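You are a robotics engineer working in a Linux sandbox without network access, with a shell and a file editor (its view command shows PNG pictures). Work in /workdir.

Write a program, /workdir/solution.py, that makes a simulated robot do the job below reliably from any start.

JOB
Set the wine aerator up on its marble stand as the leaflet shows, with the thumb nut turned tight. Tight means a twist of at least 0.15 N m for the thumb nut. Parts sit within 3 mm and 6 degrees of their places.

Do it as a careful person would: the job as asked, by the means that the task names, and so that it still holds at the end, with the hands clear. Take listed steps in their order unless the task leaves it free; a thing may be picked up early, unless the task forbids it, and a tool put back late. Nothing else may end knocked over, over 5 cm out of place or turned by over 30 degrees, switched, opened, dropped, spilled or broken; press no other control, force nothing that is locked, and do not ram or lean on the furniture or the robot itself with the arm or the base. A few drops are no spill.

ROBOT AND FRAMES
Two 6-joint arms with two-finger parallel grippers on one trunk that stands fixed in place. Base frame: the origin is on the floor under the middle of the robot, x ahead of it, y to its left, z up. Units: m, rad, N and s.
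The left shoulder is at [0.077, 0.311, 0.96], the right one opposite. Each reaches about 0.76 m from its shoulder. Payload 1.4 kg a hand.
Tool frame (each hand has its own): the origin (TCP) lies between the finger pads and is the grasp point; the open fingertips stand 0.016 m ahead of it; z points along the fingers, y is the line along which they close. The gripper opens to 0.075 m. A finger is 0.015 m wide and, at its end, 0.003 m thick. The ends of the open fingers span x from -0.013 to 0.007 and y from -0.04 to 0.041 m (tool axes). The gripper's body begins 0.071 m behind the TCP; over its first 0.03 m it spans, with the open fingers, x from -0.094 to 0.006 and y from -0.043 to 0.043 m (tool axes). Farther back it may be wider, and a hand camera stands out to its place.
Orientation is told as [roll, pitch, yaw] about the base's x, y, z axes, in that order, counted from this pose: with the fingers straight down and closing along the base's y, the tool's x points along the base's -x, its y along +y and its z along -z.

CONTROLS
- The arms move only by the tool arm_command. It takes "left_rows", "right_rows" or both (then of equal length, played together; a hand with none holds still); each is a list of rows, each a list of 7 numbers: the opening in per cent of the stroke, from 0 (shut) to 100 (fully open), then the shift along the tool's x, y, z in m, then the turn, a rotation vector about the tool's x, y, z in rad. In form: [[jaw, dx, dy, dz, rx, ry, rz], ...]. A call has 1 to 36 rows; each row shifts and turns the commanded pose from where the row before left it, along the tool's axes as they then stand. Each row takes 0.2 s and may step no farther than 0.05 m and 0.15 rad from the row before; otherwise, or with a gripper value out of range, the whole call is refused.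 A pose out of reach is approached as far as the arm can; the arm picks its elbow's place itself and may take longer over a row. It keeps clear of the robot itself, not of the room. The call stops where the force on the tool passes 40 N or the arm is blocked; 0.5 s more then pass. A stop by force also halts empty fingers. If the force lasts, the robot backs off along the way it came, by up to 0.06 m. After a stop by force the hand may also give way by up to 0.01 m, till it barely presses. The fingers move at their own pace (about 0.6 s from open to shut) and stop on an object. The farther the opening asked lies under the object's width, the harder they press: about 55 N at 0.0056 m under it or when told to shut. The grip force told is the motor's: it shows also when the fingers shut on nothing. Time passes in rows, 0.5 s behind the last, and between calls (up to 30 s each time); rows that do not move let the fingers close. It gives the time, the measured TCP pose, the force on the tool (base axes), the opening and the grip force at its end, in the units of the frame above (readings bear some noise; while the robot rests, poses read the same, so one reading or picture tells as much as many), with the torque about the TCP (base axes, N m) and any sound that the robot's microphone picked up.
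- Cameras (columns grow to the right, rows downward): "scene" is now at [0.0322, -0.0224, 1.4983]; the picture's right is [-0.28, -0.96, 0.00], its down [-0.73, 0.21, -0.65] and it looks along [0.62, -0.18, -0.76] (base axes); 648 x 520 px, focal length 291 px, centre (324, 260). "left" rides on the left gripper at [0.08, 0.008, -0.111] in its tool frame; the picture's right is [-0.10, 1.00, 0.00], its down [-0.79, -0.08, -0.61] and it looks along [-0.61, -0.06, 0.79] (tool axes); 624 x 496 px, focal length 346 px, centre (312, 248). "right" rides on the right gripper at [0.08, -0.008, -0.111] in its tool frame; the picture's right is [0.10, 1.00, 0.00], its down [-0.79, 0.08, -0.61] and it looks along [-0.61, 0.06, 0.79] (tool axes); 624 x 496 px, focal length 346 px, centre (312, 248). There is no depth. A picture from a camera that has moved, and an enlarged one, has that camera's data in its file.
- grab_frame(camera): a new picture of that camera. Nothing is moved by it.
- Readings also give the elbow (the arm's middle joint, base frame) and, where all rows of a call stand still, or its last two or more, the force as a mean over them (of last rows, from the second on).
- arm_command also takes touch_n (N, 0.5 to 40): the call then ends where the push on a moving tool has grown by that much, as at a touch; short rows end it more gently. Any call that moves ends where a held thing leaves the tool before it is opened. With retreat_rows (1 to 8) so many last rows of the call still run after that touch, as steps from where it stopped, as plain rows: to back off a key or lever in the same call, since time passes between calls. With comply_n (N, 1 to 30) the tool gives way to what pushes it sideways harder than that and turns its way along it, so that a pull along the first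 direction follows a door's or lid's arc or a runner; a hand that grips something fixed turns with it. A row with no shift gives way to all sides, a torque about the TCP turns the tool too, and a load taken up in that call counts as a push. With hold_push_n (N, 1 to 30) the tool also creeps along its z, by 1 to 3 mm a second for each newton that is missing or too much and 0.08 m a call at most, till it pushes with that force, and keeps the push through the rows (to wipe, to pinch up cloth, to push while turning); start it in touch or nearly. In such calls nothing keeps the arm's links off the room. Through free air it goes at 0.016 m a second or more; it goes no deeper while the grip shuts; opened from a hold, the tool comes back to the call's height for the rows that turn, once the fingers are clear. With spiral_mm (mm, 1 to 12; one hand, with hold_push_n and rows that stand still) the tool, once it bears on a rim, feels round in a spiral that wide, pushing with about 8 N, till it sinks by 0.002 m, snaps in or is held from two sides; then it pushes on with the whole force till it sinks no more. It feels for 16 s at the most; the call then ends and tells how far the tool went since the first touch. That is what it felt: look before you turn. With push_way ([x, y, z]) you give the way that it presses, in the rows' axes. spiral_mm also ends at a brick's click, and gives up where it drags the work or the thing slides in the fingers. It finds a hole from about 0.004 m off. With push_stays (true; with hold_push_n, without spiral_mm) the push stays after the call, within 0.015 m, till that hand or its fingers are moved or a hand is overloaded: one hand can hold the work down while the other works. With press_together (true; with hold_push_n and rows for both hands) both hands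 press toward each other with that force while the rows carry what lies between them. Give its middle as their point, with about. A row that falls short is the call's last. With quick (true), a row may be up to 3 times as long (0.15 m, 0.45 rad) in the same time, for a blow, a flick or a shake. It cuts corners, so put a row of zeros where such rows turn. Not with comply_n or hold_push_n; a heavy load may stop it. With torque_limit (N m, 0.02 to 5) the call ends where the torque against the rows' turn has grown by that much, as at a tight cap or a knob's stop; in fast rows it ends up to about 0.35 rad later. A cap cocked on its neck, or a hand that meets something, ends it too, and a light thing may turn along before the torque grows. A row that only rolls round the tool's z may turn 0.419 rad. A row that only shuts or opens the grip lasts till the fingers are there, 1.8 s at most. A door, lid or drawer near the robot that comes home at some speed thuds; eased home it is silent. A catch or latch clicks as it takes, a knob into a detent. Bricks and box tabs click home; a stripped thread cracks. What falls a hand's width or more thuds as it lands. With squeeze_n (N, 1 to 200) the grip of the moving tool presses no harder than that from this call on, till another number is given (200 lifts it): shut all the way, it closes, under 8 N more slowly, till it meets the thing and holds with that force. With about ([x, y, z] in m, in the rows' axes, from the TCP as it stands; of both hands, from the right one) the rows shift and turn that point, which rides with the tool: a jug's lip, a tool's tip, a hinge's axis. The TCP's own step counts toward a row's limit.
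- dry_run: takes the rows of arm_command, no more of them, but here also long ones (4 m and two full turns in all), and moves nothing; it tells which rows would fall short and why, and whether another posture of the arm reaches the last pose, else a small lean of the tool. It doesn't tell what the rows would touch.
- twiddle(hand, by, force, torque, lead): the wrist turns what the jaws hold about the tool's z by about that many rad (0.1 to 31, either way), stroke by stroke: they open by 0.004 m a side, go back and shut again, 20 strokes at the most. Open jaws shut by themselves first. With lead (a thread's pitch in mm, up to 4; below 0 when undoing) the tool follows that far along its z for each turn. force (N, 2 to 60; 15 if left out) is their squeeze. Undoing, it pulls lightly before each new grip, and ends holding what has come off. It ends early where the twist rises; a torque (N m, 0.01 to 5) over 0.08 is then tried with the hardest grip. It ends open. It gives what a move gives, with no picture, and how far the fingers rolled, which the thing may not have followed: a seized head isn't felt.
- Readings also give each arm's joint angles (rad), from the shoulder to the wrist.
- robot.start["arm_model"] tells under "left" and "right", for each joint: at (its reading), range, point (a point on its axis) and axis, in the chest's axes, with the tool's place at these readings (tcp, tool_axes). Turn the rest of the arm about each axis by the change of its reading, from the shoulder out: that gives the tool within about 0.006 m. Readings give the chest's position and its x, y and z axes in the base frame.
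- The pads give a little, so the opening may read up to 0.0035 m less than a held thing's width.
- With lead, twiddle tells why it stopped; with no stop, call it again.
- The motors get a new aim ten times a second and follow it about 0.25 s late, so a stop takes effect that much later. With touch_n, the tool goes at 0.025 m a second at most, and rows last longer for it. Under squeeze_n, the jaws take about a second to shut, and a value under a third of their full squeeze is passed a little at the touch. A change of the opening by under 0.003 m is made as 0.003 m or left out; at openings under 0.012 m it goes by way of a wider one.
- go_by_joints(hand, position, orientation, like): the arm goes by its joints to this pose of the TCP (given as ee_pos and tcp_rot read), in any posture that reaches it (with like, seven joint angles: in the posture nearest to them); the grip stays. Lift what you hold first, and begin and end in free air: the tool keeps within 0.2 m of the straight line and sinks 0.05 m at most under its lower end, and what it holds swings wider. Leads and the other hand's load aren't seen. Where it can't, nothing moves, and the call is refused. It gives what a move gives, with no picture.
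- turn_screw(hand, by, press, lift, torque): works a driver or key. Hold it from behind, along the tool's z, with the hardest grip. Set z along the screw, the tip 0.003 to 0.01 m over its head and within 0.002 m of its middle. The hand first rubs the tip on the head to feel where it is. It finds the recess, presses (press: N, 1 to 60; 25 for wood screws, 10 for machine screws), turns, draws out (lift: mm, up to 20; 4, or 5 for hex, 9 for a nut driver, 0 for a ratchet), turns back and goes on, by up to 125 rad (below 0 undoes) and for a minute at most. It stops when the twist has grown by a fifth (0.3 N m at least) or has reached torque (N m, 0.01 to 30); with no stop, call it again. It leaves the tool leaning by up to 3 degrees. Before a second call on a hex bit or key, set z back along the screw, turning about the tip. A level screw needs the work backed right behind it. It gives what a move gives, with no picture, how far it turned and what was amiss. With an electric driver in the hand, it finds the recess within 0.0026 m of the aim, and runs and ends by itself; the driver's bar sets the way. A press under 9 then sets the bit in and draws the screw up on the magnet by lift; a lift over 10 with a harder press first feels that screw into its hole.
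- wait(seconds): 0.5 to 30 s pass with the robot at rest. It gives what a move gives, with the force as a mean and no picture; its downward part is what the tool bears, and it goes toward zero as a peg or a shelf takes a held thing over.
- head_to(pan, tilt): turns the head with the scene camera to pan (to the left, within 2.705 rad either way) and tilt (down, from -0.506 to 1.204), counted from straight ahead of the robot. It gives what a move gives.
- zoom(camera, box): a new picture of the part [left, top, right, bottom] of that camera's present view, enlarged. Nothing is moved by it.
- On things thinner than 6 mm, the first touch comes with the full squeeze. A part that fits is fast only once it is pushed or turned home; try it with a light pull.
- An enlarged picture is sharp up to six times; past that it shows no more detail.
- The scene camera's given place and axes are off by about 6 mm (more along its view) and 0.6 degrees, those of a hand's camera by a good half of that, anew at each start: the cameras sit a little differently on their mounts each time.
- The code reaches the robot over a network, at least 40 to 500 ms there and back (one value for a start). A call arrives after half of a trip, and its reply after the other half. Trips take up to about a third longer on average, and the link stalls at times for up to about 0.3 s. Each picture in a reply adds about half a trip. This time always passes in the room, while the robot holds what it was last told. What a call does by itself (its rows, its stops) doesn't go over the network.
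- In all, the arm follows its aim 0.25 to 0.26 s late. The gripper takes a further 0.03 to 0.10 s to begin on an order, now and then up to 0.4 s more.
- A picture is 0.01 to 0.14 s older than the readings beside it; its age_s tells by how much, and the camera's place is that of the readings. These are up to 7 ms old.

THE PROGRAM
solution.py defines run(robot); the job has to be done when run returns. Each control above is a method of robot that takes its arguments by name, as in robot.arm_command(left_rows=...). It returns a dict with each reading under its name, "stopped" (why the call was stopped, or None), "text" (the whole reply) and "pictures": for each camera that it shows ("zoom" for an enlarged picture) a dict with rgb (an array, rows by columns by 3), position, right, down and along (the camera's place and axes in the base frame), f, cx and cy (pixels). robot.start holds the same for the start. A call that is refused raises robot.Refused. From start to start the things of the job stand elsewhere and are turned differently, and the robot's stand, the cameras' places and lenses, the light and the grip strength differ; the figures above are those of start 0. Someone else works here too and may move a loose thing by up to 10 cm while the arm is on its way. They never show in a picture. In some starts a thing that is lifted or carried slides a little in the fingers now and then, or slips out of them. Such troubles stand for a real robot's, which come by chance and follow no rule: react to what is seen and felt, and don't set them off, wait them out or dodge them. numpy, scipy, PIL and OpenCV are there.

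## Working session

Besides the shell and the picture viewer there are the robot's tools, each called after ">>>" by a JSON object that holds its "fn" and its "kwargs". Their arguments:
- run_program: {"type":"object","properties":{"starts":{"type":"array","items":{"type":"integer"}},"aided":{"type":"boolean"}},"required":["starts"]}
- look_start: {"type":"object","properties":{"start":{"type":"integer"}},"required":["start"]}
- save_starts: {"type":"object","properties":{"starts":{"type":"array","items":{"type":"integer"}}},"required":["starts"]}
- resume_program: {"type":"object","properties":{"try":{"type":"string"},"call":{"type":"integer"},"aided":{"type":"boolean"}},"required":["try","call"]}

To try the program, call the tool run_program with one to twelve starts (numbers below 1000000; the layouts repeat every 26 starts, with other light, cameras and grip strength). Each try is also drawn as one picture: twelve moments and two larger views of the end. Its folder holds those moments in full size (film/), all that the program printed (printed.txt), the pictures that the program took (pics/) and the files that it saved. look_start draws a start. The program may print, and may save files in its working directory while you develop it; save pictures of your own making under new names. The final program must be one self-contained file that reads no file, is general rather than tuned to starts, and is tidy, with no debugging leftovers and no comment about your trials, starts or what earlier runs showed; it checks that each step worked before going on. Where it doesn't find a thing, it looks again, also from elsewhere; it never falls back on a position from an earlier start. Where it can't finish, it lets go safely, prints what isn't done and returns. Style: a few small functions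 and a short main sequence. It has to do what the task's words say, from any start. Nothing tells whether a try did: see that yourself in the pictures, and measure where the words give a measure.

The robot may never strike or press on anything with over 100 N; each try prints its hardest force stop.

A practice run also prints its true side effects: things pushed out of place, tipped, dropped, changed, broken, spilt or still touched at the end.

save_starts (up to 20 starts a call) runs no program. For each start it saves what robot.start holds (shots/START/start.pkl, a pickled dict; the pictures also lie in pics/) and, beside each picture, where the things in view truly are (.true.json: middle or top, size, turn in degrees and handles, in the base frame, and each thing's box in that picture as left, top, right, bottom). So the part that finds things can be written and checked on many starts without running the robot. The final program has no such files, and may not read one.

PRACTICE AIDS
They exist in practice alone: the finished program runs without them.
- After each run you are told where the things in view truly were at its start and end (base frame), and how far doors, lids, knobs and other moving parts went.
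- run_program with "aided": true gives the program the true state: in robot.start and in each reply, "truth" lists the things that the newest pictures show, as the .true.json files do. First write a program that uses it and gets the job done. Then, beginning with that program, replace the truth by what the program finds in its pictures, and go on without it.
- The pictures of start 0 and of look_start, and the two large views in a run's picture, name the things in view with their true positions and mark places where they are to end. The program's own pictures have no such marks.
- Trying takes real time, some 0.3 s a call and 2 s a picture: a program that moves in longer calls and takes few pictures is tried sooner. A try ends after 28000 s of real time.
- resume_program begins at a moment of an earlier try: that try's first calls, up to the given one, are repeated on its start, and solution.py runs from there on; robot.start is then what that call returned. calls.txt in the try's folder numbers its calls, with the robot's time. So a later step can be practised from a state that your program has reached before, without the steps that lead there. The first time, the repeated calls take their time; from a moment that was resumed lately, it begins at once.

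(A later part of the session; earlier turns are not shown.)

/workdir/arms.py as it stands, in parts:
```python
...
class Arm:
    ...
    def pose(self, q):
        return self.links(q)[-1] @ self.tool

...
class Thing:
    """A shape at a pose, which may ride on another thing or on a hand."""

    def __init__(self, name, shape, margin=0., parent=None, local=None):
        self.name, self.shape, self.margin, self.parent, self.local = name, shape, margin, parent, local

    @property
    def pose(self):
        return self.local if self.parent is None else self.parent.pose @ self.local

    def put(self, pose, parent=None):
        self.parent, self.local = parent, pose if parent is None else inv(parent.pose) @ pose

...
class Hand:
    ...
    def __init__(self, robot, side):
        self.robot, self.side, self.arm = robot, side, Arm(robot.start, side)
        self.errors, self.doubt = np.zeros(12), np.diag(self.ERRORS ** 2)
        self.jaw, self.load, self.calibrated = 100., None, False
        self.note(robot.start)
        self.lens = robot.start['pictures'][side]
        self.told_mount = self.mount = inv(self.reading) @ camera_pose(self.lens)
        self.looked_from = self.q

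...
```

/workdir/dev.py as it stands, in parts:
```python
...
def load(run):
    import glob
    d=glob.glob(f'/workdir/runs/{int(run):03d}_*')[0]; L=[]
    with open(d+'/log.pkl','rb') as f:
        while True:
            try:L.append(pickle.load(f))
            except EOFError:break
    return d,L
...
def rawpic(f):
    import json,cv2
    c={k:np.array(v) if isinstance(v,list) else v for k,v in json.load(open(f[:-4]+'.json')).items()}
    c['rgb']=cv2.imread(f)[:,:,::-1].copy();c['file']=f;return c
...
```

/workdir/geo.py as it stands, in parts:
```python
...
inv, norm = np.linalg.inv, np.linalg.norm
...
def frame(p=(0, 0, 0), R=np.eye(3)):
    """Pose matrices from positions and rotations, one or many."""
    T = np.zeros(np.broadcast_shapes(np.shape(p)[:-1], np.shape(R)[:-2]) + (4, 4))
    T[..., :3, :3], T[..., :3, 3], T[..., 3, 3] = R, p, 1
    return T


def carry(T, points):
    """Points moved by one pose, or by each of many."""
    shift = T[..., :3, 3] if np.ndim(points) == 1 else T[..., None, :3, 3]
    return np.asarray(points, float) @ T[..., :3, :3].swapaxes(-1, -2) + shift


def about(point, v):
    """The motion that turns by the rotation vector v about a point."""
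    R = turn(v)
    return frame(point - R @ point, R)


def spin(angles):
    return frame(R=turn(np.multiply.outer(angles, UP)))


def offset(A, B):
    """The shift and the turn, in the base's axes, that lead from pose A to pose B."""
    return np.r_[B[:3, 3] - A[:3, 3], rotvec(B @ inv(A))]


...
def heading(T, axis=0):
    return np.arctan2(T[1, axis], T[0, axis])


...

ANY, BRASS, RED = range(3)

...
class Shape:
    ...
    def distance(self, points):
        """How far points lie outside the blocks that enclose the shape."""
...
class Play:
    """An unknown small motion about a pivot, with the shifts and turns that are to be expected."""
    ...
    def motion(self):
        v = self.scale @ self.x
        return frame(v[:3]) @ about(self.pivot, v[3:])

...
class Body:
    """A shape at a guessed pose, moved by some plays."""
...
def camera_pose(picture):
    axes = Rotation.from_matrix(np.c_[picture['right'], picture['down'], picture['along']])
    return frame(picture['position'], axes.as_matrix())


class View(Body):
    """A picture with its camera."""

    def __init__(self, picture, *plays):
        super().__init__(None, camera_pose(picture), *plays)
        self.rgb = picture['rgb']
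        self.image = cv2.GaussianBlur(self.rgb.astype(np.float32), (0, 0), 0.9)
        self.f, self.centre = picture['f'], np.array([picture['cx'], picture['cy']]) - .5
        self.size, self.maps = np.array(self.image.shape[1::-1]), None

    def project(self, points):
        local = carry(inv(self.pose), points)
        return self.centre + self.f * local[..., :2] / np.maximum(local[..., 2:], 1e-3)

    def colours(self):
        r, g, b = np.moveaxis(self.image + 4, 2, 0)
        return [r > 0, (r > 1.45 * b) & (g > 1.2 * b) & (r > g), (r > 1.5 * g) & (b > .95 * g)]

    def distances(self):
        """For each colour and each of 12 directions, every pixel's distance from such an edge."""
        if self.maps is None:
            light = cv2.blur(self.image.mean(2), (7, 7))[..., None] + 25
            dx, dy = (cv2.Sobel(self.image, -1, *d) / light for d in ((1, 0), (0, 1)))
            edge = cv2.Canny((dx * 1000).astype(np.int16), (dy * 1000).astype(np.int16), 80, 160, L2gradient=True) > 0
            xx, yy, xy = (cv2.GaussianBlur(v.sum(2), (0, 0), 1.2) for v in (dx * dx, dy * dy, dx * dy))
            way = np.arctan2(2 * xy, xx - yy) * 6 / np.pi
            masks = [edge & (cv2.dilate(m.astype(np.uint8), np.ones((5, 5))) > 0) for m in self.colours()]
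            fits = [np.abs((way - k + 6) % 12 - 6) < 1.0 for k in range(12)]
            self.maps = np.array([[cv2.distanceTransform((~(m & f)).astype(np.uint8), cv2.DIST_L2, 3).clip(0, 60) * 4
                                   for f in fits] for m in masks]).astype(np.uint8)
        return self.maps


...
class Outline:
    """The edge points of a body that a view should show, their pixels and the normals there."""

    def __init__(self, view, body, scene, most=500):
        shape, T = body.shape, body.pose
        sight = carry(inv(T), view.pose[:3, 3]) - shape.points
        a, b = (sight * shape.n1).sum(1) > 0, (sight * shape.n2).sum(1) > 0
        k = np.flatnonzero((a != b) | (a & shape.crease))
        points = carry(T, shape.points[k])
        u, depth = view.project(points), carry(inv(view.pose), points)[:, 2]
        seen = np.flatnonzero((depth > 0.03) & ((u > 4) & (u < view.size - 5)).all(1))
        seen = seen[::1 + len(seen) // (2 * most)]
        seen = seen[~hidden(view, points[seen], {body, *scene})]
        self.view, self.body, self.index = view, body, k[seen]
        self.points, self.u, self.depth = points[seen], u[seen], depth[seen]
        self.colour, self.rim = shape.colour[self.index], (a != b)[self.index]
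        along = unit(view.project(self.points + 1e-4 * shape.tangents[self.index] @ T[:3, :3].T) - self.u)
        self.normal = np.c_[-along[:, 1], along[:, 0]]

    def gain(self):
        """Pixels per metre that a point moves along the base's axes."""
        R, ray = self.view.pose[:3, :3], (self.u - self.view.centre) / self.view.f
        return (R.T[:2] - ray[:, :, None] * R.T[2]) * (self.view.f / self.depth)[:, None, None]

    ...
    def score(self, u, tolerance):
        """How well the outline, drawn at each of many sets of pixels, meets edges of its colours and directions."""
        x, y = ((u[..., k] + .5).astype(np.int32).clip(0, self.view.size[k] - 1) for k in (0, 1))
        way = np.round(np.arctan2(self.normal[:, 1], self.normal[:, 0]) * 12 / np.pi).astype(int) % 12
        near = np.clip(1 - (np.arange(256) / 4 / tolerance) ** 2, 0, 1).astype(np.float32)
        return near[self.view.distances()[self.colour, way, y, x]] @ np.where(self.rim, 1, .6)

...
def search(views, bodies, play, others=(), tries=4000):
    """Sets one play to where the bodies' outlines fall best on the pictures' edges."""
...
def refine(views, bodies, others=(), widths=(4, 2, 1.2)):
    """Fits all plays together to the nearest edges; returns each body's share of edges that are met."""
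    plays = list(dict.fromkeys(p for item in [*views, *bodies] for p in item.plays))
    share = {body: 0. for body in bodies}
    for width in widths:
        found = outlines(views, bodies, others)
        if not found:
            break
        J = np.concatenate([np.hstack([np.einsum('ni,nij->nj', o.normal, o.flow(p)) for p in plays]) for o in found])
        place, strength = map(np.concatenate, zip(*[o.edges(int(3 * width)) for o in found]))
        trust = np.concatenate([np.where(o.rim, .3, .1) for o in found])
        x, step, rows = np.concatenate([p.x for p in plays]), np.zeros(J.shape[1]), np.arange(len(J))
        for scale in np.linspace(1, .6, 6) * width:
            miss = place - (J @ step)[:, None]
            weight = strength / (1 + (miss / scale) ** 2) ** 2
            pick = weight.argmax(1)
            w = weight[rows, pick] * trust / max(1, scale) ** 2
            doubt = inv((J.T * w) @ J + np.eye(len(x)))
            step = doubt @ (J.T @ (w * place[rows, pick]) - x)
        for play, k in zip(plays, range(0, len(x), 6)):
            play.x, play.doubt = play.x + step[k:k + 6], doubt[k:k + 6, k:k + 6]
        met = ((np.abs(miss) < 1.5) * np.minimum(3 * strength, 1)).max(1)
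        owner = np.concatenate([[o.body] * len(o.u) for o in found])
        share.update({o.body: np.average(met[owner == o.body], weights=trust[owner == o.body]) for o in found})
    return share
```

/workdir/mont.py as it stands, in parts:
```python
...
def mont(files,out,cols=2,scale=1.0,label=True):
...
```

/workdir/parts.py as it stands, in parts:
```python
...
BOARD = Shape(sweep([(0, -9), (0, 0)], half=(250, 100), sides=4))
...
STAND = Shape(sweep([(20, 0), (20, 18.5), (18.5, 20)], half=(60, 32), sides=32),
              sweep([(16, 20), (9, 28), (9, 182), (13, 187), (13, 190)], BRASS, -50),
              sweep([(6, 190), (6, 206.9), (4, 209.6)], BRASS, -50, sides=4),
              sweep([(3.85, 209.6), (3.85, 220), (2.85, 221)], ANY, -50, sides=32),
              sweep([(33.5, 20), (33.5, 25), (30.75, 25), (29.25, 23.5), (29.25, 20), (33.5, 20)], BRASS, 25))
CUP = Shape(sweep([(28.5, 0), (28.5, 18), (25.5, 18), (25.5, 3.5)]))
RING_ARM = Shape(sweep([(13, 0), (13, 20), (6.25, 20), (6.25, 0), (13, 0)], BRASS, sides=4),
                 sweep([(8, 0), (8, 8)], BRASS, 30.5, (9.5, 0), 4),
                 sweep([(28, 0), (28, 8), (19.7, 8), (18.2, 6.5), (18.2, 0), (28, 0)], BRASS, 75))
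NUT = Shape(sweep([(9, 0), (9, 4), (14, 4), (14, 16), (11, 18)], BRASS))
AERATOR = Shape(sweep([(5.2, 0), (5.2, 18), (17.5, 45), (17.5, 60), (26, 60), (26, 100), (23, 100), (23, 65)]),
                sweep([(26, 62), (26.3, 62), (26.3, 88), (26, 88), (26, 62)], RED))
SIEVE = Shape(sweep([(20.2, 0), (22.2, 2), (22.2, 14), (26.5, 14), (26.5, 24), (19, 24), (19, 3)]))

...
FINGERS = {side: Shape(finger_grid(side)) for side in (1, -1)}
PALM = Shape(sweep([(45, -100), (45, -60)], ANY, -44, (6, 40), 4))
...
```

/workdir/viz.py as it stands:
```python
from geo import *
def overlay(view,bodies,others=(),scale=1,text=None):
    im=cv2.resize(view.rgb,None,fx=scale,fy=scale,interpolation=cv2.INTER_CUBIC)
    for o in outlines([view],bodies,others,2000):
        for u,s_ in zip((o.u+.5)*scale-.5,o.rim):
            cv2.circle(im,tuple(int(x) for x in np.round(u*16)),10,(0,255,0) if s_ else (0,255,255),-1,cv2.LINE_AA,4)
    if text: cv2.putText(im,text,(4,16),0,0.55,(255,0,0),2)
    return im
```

View /workdir/tmp/m.png

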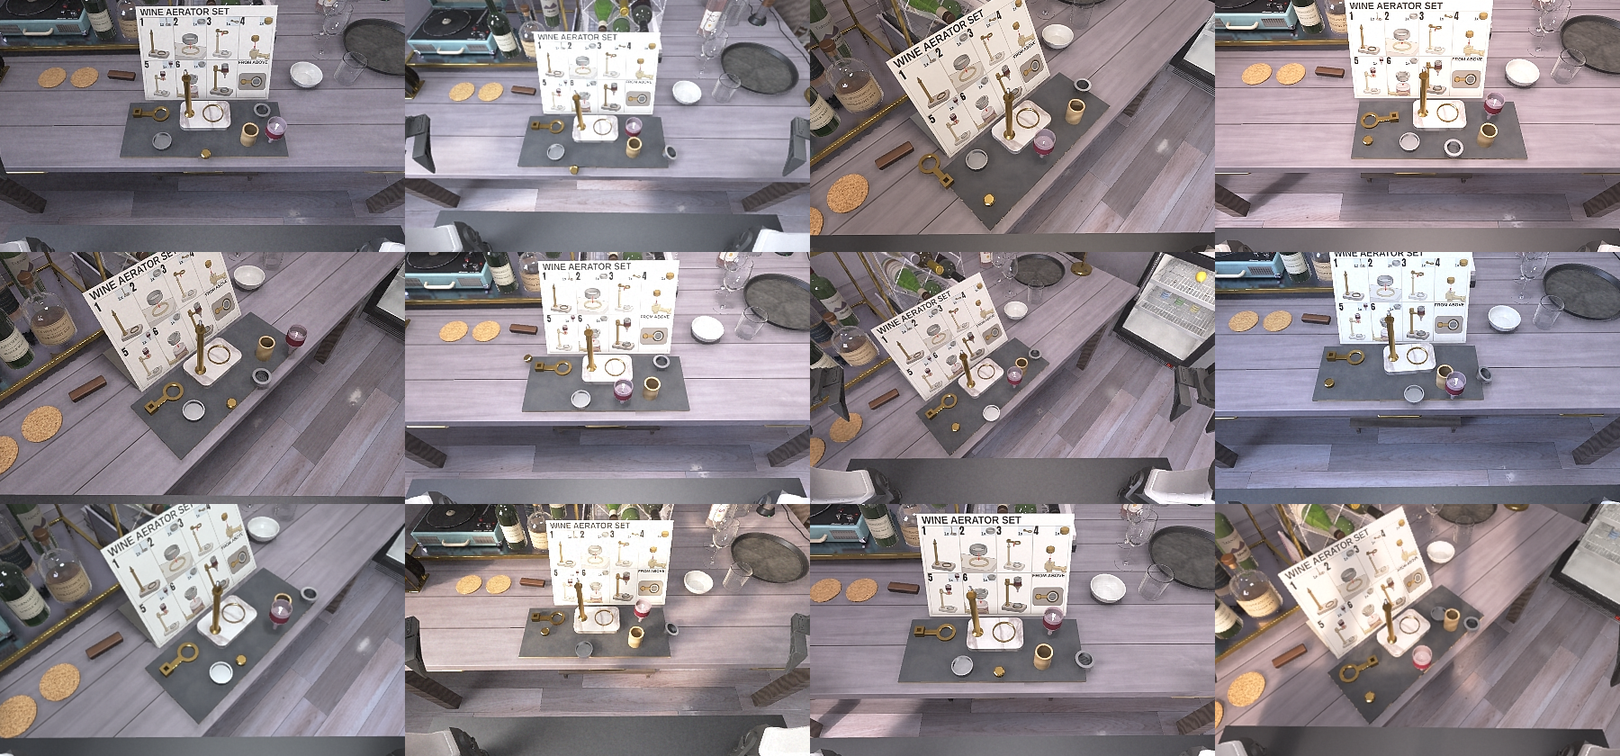

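```bash
cd /workdir; cat > seeing.py <<'E'
from arms import *

TABLE_HEIGHT = 0.77
TILTS = [about(np.zeros(3), 0.45 * np.array([np.cos(a), np.sin(a), 0])) for a in np.arange(6) * np.pi / 3]


class Head:
    """The scene camera, with what is known of how it sits on its mount."""

    side = 'scene'

    def __init__(self, robot):
        self.robot, self.mount, self.scale = robot, np.eye(4), np.diag([.006, .006, .006, .01, .01, .01])

    def aim(self, pan, tilt):
        self.robot.head_to(pan=pan, tilt=tilt)
        self.lens = self.robot.grab_frame(camera='scene')['pictures']['scene']
        self.pose = camera_pose(self.lens)

    def sway(self):
        play = Play(self.pose[:3, 3], 0, 0)
        play.scale = self.scale
        return play

    def learn(self, play):
        self.mount = inv(self.pose) @ play.motion() @ self.pose @ self.mount
        self.scale = self.scale @ np.linalg.cholesky(play.doubt)


def shoot(eye, points=None):
    """A picture from a camera, enlarged round the points if there are any."""
    if points is None:
        return eye.robot.grab_frame(camera=eye.side)['pictures'][eye.side]
    lens = View(eye.lens, eye.pose @ eye.mount)
    u = lens.project(points)
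    half = lens.size / 2 * np.clip((np.ptp(u, axis=0) / lens.size).max(), 1 / 6, 1)
    middle = np.clip((u.min(0) + u.max(0)) / 2, half, lens.size - half)
    return eye.robot.zoom(camera=eye.side, box=np.r_[middle - half, middle + half].tolist())['pictures']['zoom']


class Look:
    """Pictures that one camera takes from one place, and the poses of the things that fit them best."""

    def __init__(self, cell, eye):
        self.eye, self.sway, self.views, self.bodies = eye, eye.sway(), [], {}
        self.plays = {None: [], eye: [self.sway]}
        for thing in cell.seen:
            self.loosen(thing, 0.0005, 0.004)
        self.blinds = [Body(shape, hand.pose @ frame((0, side * hand.gap / 2, 0)), *self.plays.get(hand, []))
                       for hand in cell.hands for side, shape in (*FINGERS.items(), (0, PALM))]

    def loosen(self, thing, shift, twist):
        """Lets a thing shift and turn by about so much, as far as what it rests on or is held by allows."""
        middle = carry(thing.pose, thing.shape.middle)
        if isinstance(thing.parent, Hand):
            play = Play(thing.parent.pose[:3, 3], np.multiply(shift, (1, .5, 1)), np.multiply(twist, (.3, 1, .3)),
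                        thing.parent.pose[:3, :3])
        else:
            play = Play(middle, np.multiply(shift, (1, 1, thing.rocks)), np.multiply(twist, (thing.rocks, thing.rocks, 1)))
        self.plays[thing] = [*self.plays.get(thing.parent, []), play]
        self.bodies[thing] = Body(thing.shape, thing.pose, *self.plays[thing])
        for rider, body in self.bodies.items():
            if rider.parent is thing:
                body.plays[:-1] = self.plays[thing]
        return play

    def shoot(self, points=None):
        self.views.append(View(shoot(self.eye, points), self.eye.pose @ self.eye.mount, self.sway))

    def around(self, thing, margin=0.01):
        hull = carry(self.bodies[thing].pose, thing.shape.hull)
        return (hull[:, None] + margin * np.r_[np.eye(3), -np.eye(3)]).reshape(-1, 3)

    def seek(self, thing, shift, twist):
        """Searches the pictures for a thing near its expected pose."""
        play = self.loosen(thing, shift, twist)
        search(self.views, [self.bodies[thing]], play, [*self.bodies.values(), *self.blinds])

    def fit(self):
        """Fits all poses together; gives each thing's share of edges that the last picture shows."""
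        share = refine(self.views, list(self.bodies.values()), self.blinds)
        return {thing: share[body] for thing, body in self.bodies.items()}

    def accept(self, *things):
        self.eye.learn(self.sway)
        for thing in things:
            thing.put(self.bodies[thing].pose, thing.parent)


def sightings(view, shape, attitudes, height):
    """Poses at which a shape, slid over the table in each attitude, fits the picture best, and their scores."""
    slides = np.mgrid[-.1:.1:51j, -.1:.1:51j].reshape(2, -1).T.astype(np.float32)
    found = []
    for spot in np.mgrid[.35:.55:2j, -.3:.3:4j].reshape(2, -1).T:
        for attitude in attitudes:
            o = Outline(view, Body(shape, frame((*spot, height)) @ attitude), (), 50)
            shifts = slides @ o.gain()[..., :2].reshape(-1, 2).T.astype(np.float32)
            score = o.score(o.u.astype(np.float32) + shifts.reshape(len(slides), -1, 2), 5) / o.weight.sum()
            for k in np.argsort(-score)[:30:6]:
                found.append((score[k], frame((*(spot + slides[k]), height)) @ attitude))
    return sorted(found, key=lambda item: -item[0])
E
python3 - <<'E'
s=open('/workdir/geo.py').read()
s=s.replace('''    def __init__(self, picture, *plays):
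        super().__init__(None, camera_pose(picture), *plays)''','''    def __init__(self, picture, guess, *plays):
        super().__init__(None, guess, *plays)''')
s=s.replace("self.colour, self.rim = shape.colour[self.index], (a != b)[self.index]","self.colour, self.weight = shape.colour[self.index], np.where((a != b)[self.index], 1, .5)")
s=s.replace("@ np.where(self.rim, 1, .6)","@ self.weight")
s=s.replace("np.where(o.rim, .3, .1) for o in found","0.3 * o.weight ** 2 for o in found")
open('/workdir/geo.py','w').write(s)
s=open('/workdir/viz.py').read()
s=s.replace("o.rim","o.weight>.9")
open('/workdir/viz.py','w').write(s)
s=open('/workdir/arms.py').read()
s=s.replace('''    def __init__(self, name, shape, margin=0., parent=None, local=None):
        self.name, self.shape, self.margin, self.parent, self.local = name, shape, margin, parent, local
''','''    def __init__(self, name, shape, parent=None, local=None, margin=0., rocks=0.1):
        self.name, self.shape, self.parent, self.local = name, shape, parent, local
        self.margin, self.rocks = margin, rocks
''')
open('/workdir/arms.py','w').write(s)
E
cat > emu.py <<'E'
"""dev only: offline head camera from the tiles of run 008"""
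import glob,cv2,json,pickle,numpy as np
from dev import rawpic
class Emu:
    class Refused(Exception): pass
    def __init__(s,n):
        d=f'/workdir/runs/008_start{n}'
        s.start=pickle.load(open(f'/workdir/shots/{n}/start.pkl','rb'))
        s.wide=rawpic(sorted(glob.glob(d+'/pics/*_scene.png'))[-1])
        Z=[rawpic(f) for f in sorted(glob.glob(d+'/pics/*_zoom.png'))]
        s.big=np.vstack([np.hstack([z['rgb'] for z in Z[4*j:4*j+4]]) for j in range(3)]); s.z=Z[0]
        s.truth={t['name']:t for t in json.load(open(f'/workdir/shots/{n}/pics/000_scene.true.json'))['things']}; s.count=0
        L=[];f=open(d+'/log.pkl','rb')
        while True:
            try:L.append(pickle.load(f))
            except EOFError:break
        s.last=L[-1]['state']
    def head_to(s,**k): return s.last
    def grab_frame(s,camera): return {'pictures':{'scene':s.wide}}
    def zoom(s,camera,box):
        s.count+=1
        w=s.wide;k=648/(box[2]-box[0]);p=dict(w,f=w['f']*k,cx=(w['cx']-box[0])*k,cy=(w['cy']-box[1])*k)
        def warp(im,c):
            a=c['f']/p['f'];im=cv2.GaussianBlur(im,(0,0),max(0.01,0.9*np.sqrt(max(a*a-1,0))))
            return cv2.warpAffine(im,np.array([[a,0,c['cx']-.5-a*(p['cx']-.5)],[0,a,c['cy']-.5-a*(p['cy']-.5)]]),(648,520),flags=cv2.INTER_LINEAR|cv2.WARP_INVERSE_MAP)
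        m=warp(np.full(s.big.shape,255,np.uint8),s.z)>250
        im=np.where(m,warp(s.big,s.z),warp(w['rgb'],w)).astype(float)
        p['rgb']=(im+np.random.randn(*im.shape)*(2 if k<5 else 0)).clip(0,255).astype(np.uint8)
        return {'pictures':{'zoom':p}}
NAMES={'stand':'marble aerator stand','cup':'drip cup','arm':'ring arm','aerator':'wine aerator','sieve':'sediment sieve','nut':'thumb nut','board':'black work board'}
E
cat > t2.py <<'E'
from seeing import *
from emu import *
import time,sys
np.set_printoptions(precision=3,suppress=True,linewidth=160)
for n in map(int,sys.argv[1:]):
    rb=Emu(n);h=Head(rb);h.aim(0,.95)
    v=View(shoot(h,np.array([(x,y,z) for x in(.2,.7) for y in(-.4,.4) for z in (.77,.8)])),h.pose)
    print('start',n,v.f)
    for name,shape,att in(('board',BOARD,spin(np.radians(np.arange(-180,0,3)))),('stand',STAND,spin(np.radians(np.arange(0,360,8)))),('aerator',AERATOR,[np.eye(4)]),('arm',RING_ARM,spin(np.radians(np.arange(0,360,8)))),('sieve',SIEVE,[np.eye(4),*TILTS]),('cup',CUP,[np.eye(4),*TILTS]),('nut',NUT,[np.eye(4),*TILTS])):
        t=time.time();F=sightings(v,shape,att,.77);t=time.time()-t
        c=np.array(rb.truth.get(NAMES[name],{'centre':[0,0,0]})['centre']);out=[]
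        for s,T in F:
            p=carry(T,shape.middle)
            if all(norm(p-o[1])>.02 for o in out): out.append((s,p,T))
            if len(out)==3:break
        print(f'  {name:8s}{t:.1f}s',' | '.join(f"{s:.2f} d{norm((p-c)[:2])*1000:.0f} y{np.degrees(heading(T)):.0f}" for s,p,T in out))
E
export OPENBLAS_NUM_THREADS=1; python3 t2.py 1 2 6 9 11
```

```text
start 1 535.2428322549266
  board   2.3s 0.87 d12 y-90 | 0.75 d308 y-87 | 0.70 d162 y-90
  stand   2.2s 0.83 d16 y-88 | 0.51 d39 y168 | 0.49 d152 y-96
  aerator 0.0s 0.75 d14 y0 | 0.45 d335 y0 | 0.43 d81 y0
  arm     1.5s 0.92 d15 y-88 | 0.66 d68 y88 | 0.65 d58 y136
  sieve   0.2s 0.96 d111 y3 | 0.92 d401 y-3 | 0.89 d374 y0
  cup     0.2s 0.94 d7 y-3 | 0.93 d293 y3 | 0.92 d187 y-3
  nut     0.2s 0.91 d17 y-3 | 0.84 d214 y0 | 0.84 d284 y-3
start 2 535.6320692361269
  board   2.3s 0.81 d4 y-45 | 0.67 d31 y-45 | 0.66 d411 y-60
  stand   2.3s 0.86 d9 y-48 | 0.52 d45 y-128 | 0.49 d482 y0
  aerator 0.0s 0.79 d4 y0 | 0.43 d138 y0 | 0.43 d277 y0
  arm     1.4s 0.88 d9 y48 | 0.71 d239 y104 | 0.68 d69 y-120
  sieve   0.2s 0.89 d69 y3 | 0.87 d509 y0 | 0.87 d13 y0
  cup     0.2s 0.95 d11 y-3 | 0.92 d194 y3 | 0.88 d193 y3
  nut     0.2s 0.90 d3 y-3 | 0.87 d350 y3 | 0.85 d340 y3
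start 6 532.6373279419815
  board   2.3s 0.78 d11 y-45 | 0.76 d384 y-45 | 0.75 d429 y-45
  stand   2.2s 0.88 d19 y-40 | 0.59 d21 y-136 | 0.48 d35 y144
  aerator 0.0s 0.82 d15 y0 | 0.46 d29 y0 | 0.45 d358 y0
  arm     1.5s 0.89 d8 y-48 | 0.64 d58 y136 | 0.61 d40 y-176
  sieve   0.2s 0.97 d309 y-3 | 0.91 d19 y0 | 0.90 d384 y-3
  cup     0.2s 0.95 d159 y-3 | 0.94 d5 y-3 | 0.94 d165 y3
  nut     0.2s 0.95 d11 y-3 | 0.86 d279 y-3 | 0.84 d329 y-3
start 9 535.6581820688318
  board   2.1s 0.88 d5 y-90 | 0.69 d305 y-84 | 0.68 d30 y-90
  stand   2.2s 0.88 d4 y-88 | 0.61 d20 y-72 | 0.53 d50 y112
  aerator 0.0s 0.82 d4 y0 | 0.48 d240 y0 | 0.47 d179 y0
  arm     1.6s 0.91 d4 y-88 | 0.71 d43 y-24 | 0.67 d64 y104
  sieve   0.2s 0.92 d400 y-3 | 0.91 d301 y-3 | 0.90 d6 y0
  cup     0.2s 0.91 d2 y0 | 0.91 d147 y-3 | 0.85 d306 y0
  nut     0.2s 0.93 d440 y3 | 0.90 d9 y3 | 0.88 d67 y-3
start 11 535.6880346194398
  board   2.3s 0.89 d13 y-45 | 0.78 d350 y-45 | 0.66 d367 y-45
  stand   2.3s 0.90 d13 y-48 | 0.54 d31 y-136 | 0.50 d44 y144
  aerator 0.0s 0.82 d8 y0 | 0.46 d142 y0 | 0.44 d175 y0
  arm     1.6s 0.89 d3 y120 | 0.63 d311 y-24 | 0.62 d53 y-136
  sieve   0.2s 0.96 d417 y-3 | 0.86 d2 y3 | 0.83 d70 y3
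  cup     0.2s 0.93 d112 y-3 | 0.90 d168 y-3 | 0.89 d350 y-3
  nut     0.2s 0.91 d12 y-3 | 0.82 d108 y0 | 0.81 d308 y-3
```

```bash
cd /workdir; python3 - <<'E'
s=open('/workdir/seeing.py').read()
s=s[:s.index('def sightings')]
s=s.replace('''        self.scale = self.scale @ np.linalg.cholesky(play.doubt)
''','''        self.scale = np.zeros((6, 6))
''')
s+='''def sightings(view, shape, attitudes, spot, half):
    """Scores and poses at which a shape, slid about a spot in each attitude, fits the picture best."""
    step = np.clip(shape.span * 0.03, 0.002, 0.006)
    slides = np.mgrid[-half[0]:half[0]:step, -half[1]:half[1]:step, :1].reshape(3, -1).T @ spot[:3, :3].T
    shifts = (slides @ view.pose[:3, :3]).astype(np.float32)
    tolerance, found = 1.2 * step * view.f / norm((inv(view.pose) @ spot)[:3, 3]), []
    for attitude in attitudes:
        o = Outline(view, Body(shape, spot @ attitude), (), 50, False)
        points = carry(inv(view.pose), o.points).astype(np.float32) + shifts[:, None]
        score = o.score(view.centre.astype(np.float32) + view.f * points[..., :2] / points[..., 2:], tolerance)
        for _ in range(3):
            k = score.argmax()
            found.append((score[k] / o.weight.sum(), view, frame(slides[k]) @ spot @ attitude))
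            score[norm(slides - slides[k], axis=1) < 0.025] = 0
    return found


def best_fit(thing, found, others):
    """Fits the most promising sightings that are not other things; gives the best share of edges and its pose."""
    tried, best, middle = [], (0, None), thing.shape.middle
    for score, view, pose in sorted(found, key=lambda item: -item[0]):
        taken = any(norm(carry(pose, middle) - carry(o.pose, o.shape.middle)) < 0.02 for o in others if thing.rocks)
        if taken or any(norm(offset(pose, old) * np.repeat([100, 2], 3)) < 1 for old in tried):
            continue
        tried.append(pose)
        play = Play(carry(pose, middle), (.003, .003, .004), (.2 * thing.rocks, .2 * thing.rocks, .06))
        body = Body(thing.shape, pose, play)
        search([view], [body], play, others, 1000)
        share = refine([view], [body], others)[body]
        print('    cand', thing.name, round(score, 2), round(share, 2), carry(body.pose, middle))  # dev
        best = max(best, (share, body.pose), key=lambda item: item[0])
        if len(tried) == 5 or share > 0.9:
            break
    return best
'''
open('/workdir/seeing.py','w').write(s)
s=open('/workdir/geo.py').read()
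s=s.replace("def __init__(self, view, body, scene, most=500):","def __init__(self, view, body, scene, most=500, framed=True):")
s=s.replace("((u > 4) & (u < view.size - 5)).all(1))","((u > 4) & (u < view.size - 5) | (not framed)).all(1))")
open('/workdir/geo.py','w').write(s)
E
cat > t2.py <<'E'
from seeing import *
from emu import *
import time,sys,viz,mont
np.set_printoptions(precision=3,suppress=True,linewidth=160)
box=lambda T,hx,hy,h: carry(T,[(x,y,z) for x in(-hx,hx) for y in(-hy,hy) for z in (0,h)])
ims=[]
for n in map(int,sys.argv[1:]):
    rb=Emu(n);h=Head(rb);h.aim(0,.95);t0=time.time()
    spot=frame((.47,0,.77))
    v=View(shoot(h,box(spot,.25,.35,.03)),h.pose)
    print('start',n,v.f)
    stand=Thing('stand',STAND,rocks=0);board=Thing('board',BOARD,rocks=0)
    s,stand.local=best_fit(stand,sightings(v,STAND,spin(np.radians(np.arange(0,360,8))),spot,(.2,.25)),[])
    s,board.local=best_fit(board,sightings(v,BOARD,spin(np.radians(np.arange(-180,0,2))),frame(stand.pose[:3,3]),(.15,.15)),[stand])
    holder=Thing('holder',HOLDER,board,frame((.131,-.045,0)))
    print(time.time()-t0)
    seen=[board,holder,stand]
    spots=[board.pose@frame((x,-.03,0)) for x in(-.285,-.095,.095,.285)]
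    V=[View(shoot(h,box(sp,.135,.16,.04)),h.pose) for sp in spots];print(V[0].f)
    for name,shape,att in(('aerator',AERATOR,[np.eye(4)]),('arm',RING_ARM,spin(np.radians(np.arange(0,360,8)))@frame((-.045,0,0))),('cup',CUP,[np.eye(4),*TILTS]),('sieve',SIEVE,[np.eye(4),*TILTS]),('nut',NUT,[np.eye(4),*TILTS])):
        th=Thing(name,shape,rocks=1)
        s,th.local=best_fit(th,[f for v_,sp in zip(V,spots) for f in sightings(v_,shape,att,sp,(.1,.15))],seen);seen.append(th)
        c=np.array(rb.truth.get(NAMES[name],{'centre':[0,0,0]})['centre'])
        print(f"  {name} {s:.2f} d",(carry(th.pose,shape.middle)-c)*1000,'tilt',round(np.degrees(np.arccos(th.pose[2,2]))),rb.truth.get(NAMES[name],{}).get('tilt'))
    print(time.time()-t0)
    ims.append(viz.overlay(v,seen))
mont.mont(ims,'tmp/m.png',3,.8)
E
export OPENBLAS_NUM_THREADS=1; python3 t2.py 1 9
```

```text
start 1 622.5072075946116
    cand stand 0.87 0.86 [0.449 0.039 0.882]
    cand stand 0.61 0.86 [0.45  0.039 0.88 ]
    cand stand 0.52 0.51 [0.474 0.011 0.88 ]
    cand stand 0.49 0.47 [ 0.449 -0.011  0.88 ]
    cand stand 0.45 0.48 [0.47  0.005 0.885]
    cand board 0.84 0.89 [0.407 0.043 0.769]
    cand board 0.65 0.62 [0.406 0.01  0.769]
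    cand board 0.63 0.66 [0.379 0.044 0.769]
    cand board 0.62 0.88 [0.407 0.043 0.769]
    cand board 0.58 0.55 [ 0.406 -0.027  0.77 ]
2.8586950302124023
1276.6847618875506
    cand aerator 0.83 0.89 [ 0.412 -0.089  0.822]
    cand aerator 0.42 0.5 [0.314 0.15  0.821]
    cand aerator 0.41 0.39 [ 0.341 -0.086  0.826]
    cand aerator 0.37 0.44 [0.399 0.012 0.825]
    cand aerator 0.34 0.24 [0.4   0.158 0.825]
  aerator 0.89 d [-10.636  -6.097   3.383] tilt 1 0
    cand arm 0.92 0.9 [0.459 0.213 0.783]
  arm 0.90 d [-8.929 -6.652  4.115] tilt 1 0
    cand cup 0.9 0.97 [0.354 0.17  0.782]
  cup 0.97 d [-8.958 -4.91   3.53 ] tilt 0 0
    cand sieve 0.84 0.76 [0.449 0.179 0.787]
    cand sieve 0.83 0.61 [ 0.467 -0.101  0.783]
    cand sieve 0.73 0.0 [ 0.442 -0.096  0.784]
    cand sieve 0.72 0.53 [0.454 0.179 0.785]
    cand sieve 0.72 0.84 [ 0.351 -0.212  0.783]
  sieve 0.84 d [-13.029  -5.742   3.086] tilt 27 28
    cand nut 0.71 0.79 [0.295 0.103 0.781]
    cand nut 0.62 0.58 [0.293 0.102 0.783]
    cand nut 0.54 0.68 [0.294 0.103 0.782]
    cand nut 0.54 0.0 [0.455 0.09  0.782]
    cand nut 0.53 0.52 [0.458 0.179 0.783]
  nut 0.79 d [-11.807  -5.121   8.792] tilt 32 41
10.23193907737732
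start 9 622.954771913032
    cand stand 0.88 0.88 [0.507 0.034 0.879]
    cand stand 0.67 0.88 [0.508 0.034 0.877]
    cand stand 0.57 0.48 [0.493 0.031 0.881]
    cand stand 0.49 0.46 [0.52  0.03  0.878]
    cand stand 0.48 0.41 [0.51  0.154 0.879]
    cand board 0.87 0.85 [0.465 0.038 0.766]
    cand board 0.7 0.68 [0.441 0.038 0.767]
    cand board 0.67 0.87 [0.464 0.037 0.768]
    cand board 0.65 0.6 [ 0.466 -0.003  0.765]
    cand board 0.61 0.59 [0.464 0.13  0.77 ]
2.7883620262145996
1387.1525310733339
    cand aerator 0.86 0.83 [ 0.505 -0.12   0.821]
    cand aerator 0.42 0.27 [ 0.418 -0.186  0.822]
    cand aerator 0.42 0.5 [0.471 0.011 0.822]
    cand aerator 0.42 0.49 [0.343 0.062 0.82 ]
    cand aerator 0.41 0.15 [ 0.478 -0.159  0.822]
  aerator 0.83 d [ 2.563 -1.812  1.844] tilt 0 0
    cand arm 0.92 0.92 [0.515 0.209 0.781]
  arm 0.92 d [-0.248 -2.276  1.616] tilt 1 0
    cand cup 0.9 0.75 [0.512 0.01  0.78 ]
    cand cup 0.88 0.98 [0.386 0.074 0.779]
  cup 0.98 d [ 1.823 -3.359  0.737] tilt 0 0
    cand sieve 0.83 0.79 [0.503 0.174 0.785]
    cand sieve 0.83 0.58 [ 0.445 -0.101  0.781]
    cand sieve 0.77 0.84 [ 0.461 -0.22   0.782]
    cand sieve 0.75 0.86 [0.507 0.176 0.78 ]
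    cand sieve 0.71 0.78 [0.502 0.174 0.787]
  sieve 0.86 d [ 47.918 394.631   1.759] tilt 3 21
    cand nut 0.85 0.88 [0.453 0.211 0.781]
    cand nut 0.71 0.81 [0.453 0.211 0.781]
    cand nut 0.66 0.0 [ 0.454 -0.098  0.781]
    cand nut 0.66 0.9 [0.454 0.212 0.779]
  nut 0.90 d [ 0.167 -2.324  1.004] tilt 2 0
10.00190806388855
```

```bash
cd /workdir; python3 - <<'E'
s=open('geo.py').read()
s=s.replace("ANY, BRASS, RED = range(3)","ANY, BRASS, RED, STEEL = range(4)")
s=s.replace('''        r, g, b = np.moveaxis(self.image + 4, 2, 0)
        return [r > 0, (r > 1.45 * b) & (g > 1.2 * b) & (r > g), (r > 1.5 * g) & (b > .95 * g)]
''','''        """For each colour, the pixels at which an edge of it may lie."""
        r, g, b = np.moveaxis(self.image + 4, 2, 0)
        brass, red = (cv2.dilate(mask.astype(np.uint8), np.ones((5, 5))) > 0
                      for mask in ((r > 1.45 * b) & (g > 1.2 * b) & (r > g), (r > 1.5 * g) & (b > .95 * g)))
        return [r > 0, brass, red, ~brass]
''')
s=s.replace("masks = [edge & (cv2.dilate(m.astype(np.uint8), np.ones((5, 5))) > 0) for m in self.colours()]","masks = [edge & mask for mask in self.colours()]")
open('geo.py','w').write(s)
s=open('parts.py').read()
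s=s.replace("(25.5, 3.5)]))","(25.5, 3.5)], STEEL))").replace("(19, 24), (19, 3)]))","(19, 24), (19, 3)], STEEL))")
open('parts.py','w').write(s)
s=open('seeing.py').read()
s=s.replace("taken = any(norm(carry(pose, middle) - carry(o.pose, o.shape.middle)) < 0.02 for o in others if thing.rocks)","taken = thing.rocks and any(o.distance(carry(pose, middle)) < 0.002 for o in others if o.shape is not BOARD)")
s=s.replace("        print('    cand'","        if VERBOSE: print('    cand'").replace("TABLE_HEIGHT =","VERBOSE = False  # dev\nTABLE_HEIGHT =")
open('seeing.py','w').write(s)
s=open('t2.py').read()
s=s.replace("    print(time.time()-t0)\n","").replace(";print(V[0].f)","").replace("    print('start',n,v.f)\n","    print('\\nstart',n,end=' ')\n")
s=s.replace('''        print(f"  {name} {s:.2f} d",(carry(th.pose,shape.middle)-c)*1000,'tilt',round(np.degrees(np.arccos(th.pose[2,2]))),rb.truth.get(NAMES[name],{}).get('tilt'))''','''        d=(carry(th.pose,shape.middle)-c-(carry(stand.pose,STAND.middle)-rb.truth[NAMES['stand']]['centre']))*1000
        print(f"{name} {s:.2f} d{d.round().astype(int)} t{np.degrees(np.arccos(th.pose[2,2])):.0f}/{rb.truth.get(NAMES[name],{}).get('tilt')}",end=' | ')''')
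s=s.replace("'tmp/m.png',3,.8","f'tmp/m{sys.argv[1]}.png',3,.8")
open('t2.py','w').write(s)
E
export OPENBLAS_NUM_THREADS=1; python3 t2.py 0 1 2 3 4 5 > tmp/a.txt & python3 t2.py 6 7 8 9 10 11 > tmp/b.txt; wait; cat tmp/a.txt tmp/b.txt
```

```text
start 0 aerator 0.91 d[-5 -1  8] t1/0 | arm 0.91 d[-6 -1  6] t2/0 | cup 0.92 d[-6  0  6] t1/0 | sieve 0.92 d[-2 -2  5] t1/0 | nut 0.85 d[-5  0  7] t2/0 | 
start 1 aerator 0.89 d[-3  0  4] t1/0 | arm 0.90 d[-1 -1  4] t1/0 | cup 0.97 d[-1  1  4] t0/0 | sieve 0.84 d[-6  1  6] t28/28 | nut 0.80 d[-5  1 10] t22/41 | 
start 2 aerator 0.84 d[-5  0  9] t1/0 | arm 0.89 d[-7 -1  7] t2/0 | cup 1.00 d[  59 -185   10] t25/0 | sieve 0.92 d[-4  1  9] t0/0 | nut 0.74 d[-9  0 10] t8/0 | 
start 3 aerator 0.83 d[-6  0 10] t1/0 | arm 0.90 d[-6  0  9] t1/0 | cup 0.96 d[-7  1  9] t0/0 | sieve 0.93 d[-7  1  8] t0/0 | nut 0.76 d[-8  0  8] t9/0 | 
start 4 aerator 0.87 d[ 3  0 -4] t0/0 | arm 0.89 d[ 5  0 -5] t1/0 | cup 0.79 d[ 4  0 -2] t27/0 | sieve 0.90 d[ 4 -1 -5] t1/0 | nut 0.80 d[ 3  1 -4] t10/0 | 
start 5 aerator 0.89 d[ 2  0 -1] t1/0 | arm 0.91 d[ 0  0 -1] t1/0 | cup 0.94 d[0 0 0] t0/0 | sieve 0.92 d[ 3 -1 -3] t1/0 | nut 0.92 d[-6 -2  6] t16/15 | 
start 6 aerator 0.87 d[ 12   3 -18] t1/0 | arm 0.92 d[ 11   3 -17] t1/0 | cup 1.00 d[173 -78 -16] t1/0 | sieve 0.94 d[ 11   4 -18] t1/0 | nut 0.78 d[ 11   2 -17] t4/0 | 
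start 7 aerator 0.92 d[ 9  0 -9] t1/0 | arm 0.91 d[ 5  1 -9] t0/0 | cup 0.98 d[  9   0 -11] t0/0 | sieve 1.00 d[-34  90  -7] t0/25 | nut 0.83 d[  7   1 -10] t15/0 | 
start 8 aerator 0.83 d[-7  1 10] t1/0 | arm 0.88 d[-9  0 10] t1/0 | cup 0.77 d[-10   1  12] t10/0 | sieve 0.89 d[-3 -1  9] t1/0 | nut 1.00 d[ 190 -144   10] t25/0 | 
start 9 aerator 0.83 d[0 0 2] t0/0 | arm 0.92 d[-3  0  2] t1/0 | cup 0.97 d[-1 -2  2] t0/0 | sieve 0.87 d[1 0 2] t21/21 | nut 0.92 d[-4 -1  3] t3/0 | 
start 10 aerator 0.85 d[0 0 1] t1/0 | arm 0.92 d[-3  0  3] t1/0 | cup 1.00 d[ 166 -260    3] t3/0 | sieve 0.85 d[ 2 -2 -2] t0/0 | nut 0.76 d[-3 -2  1] t12/0 | 
start 11 aerator 0.83 d[-1  2  1] t0/0 | arm 0.90 d[0 1 1] t1/0 | cup 1.00 d[-150   58    1] t28/0 | sieve 0.77 d[-3  0  2] t1/0 | nut 0.73 d[-1  1  4] t8/0 | 
```

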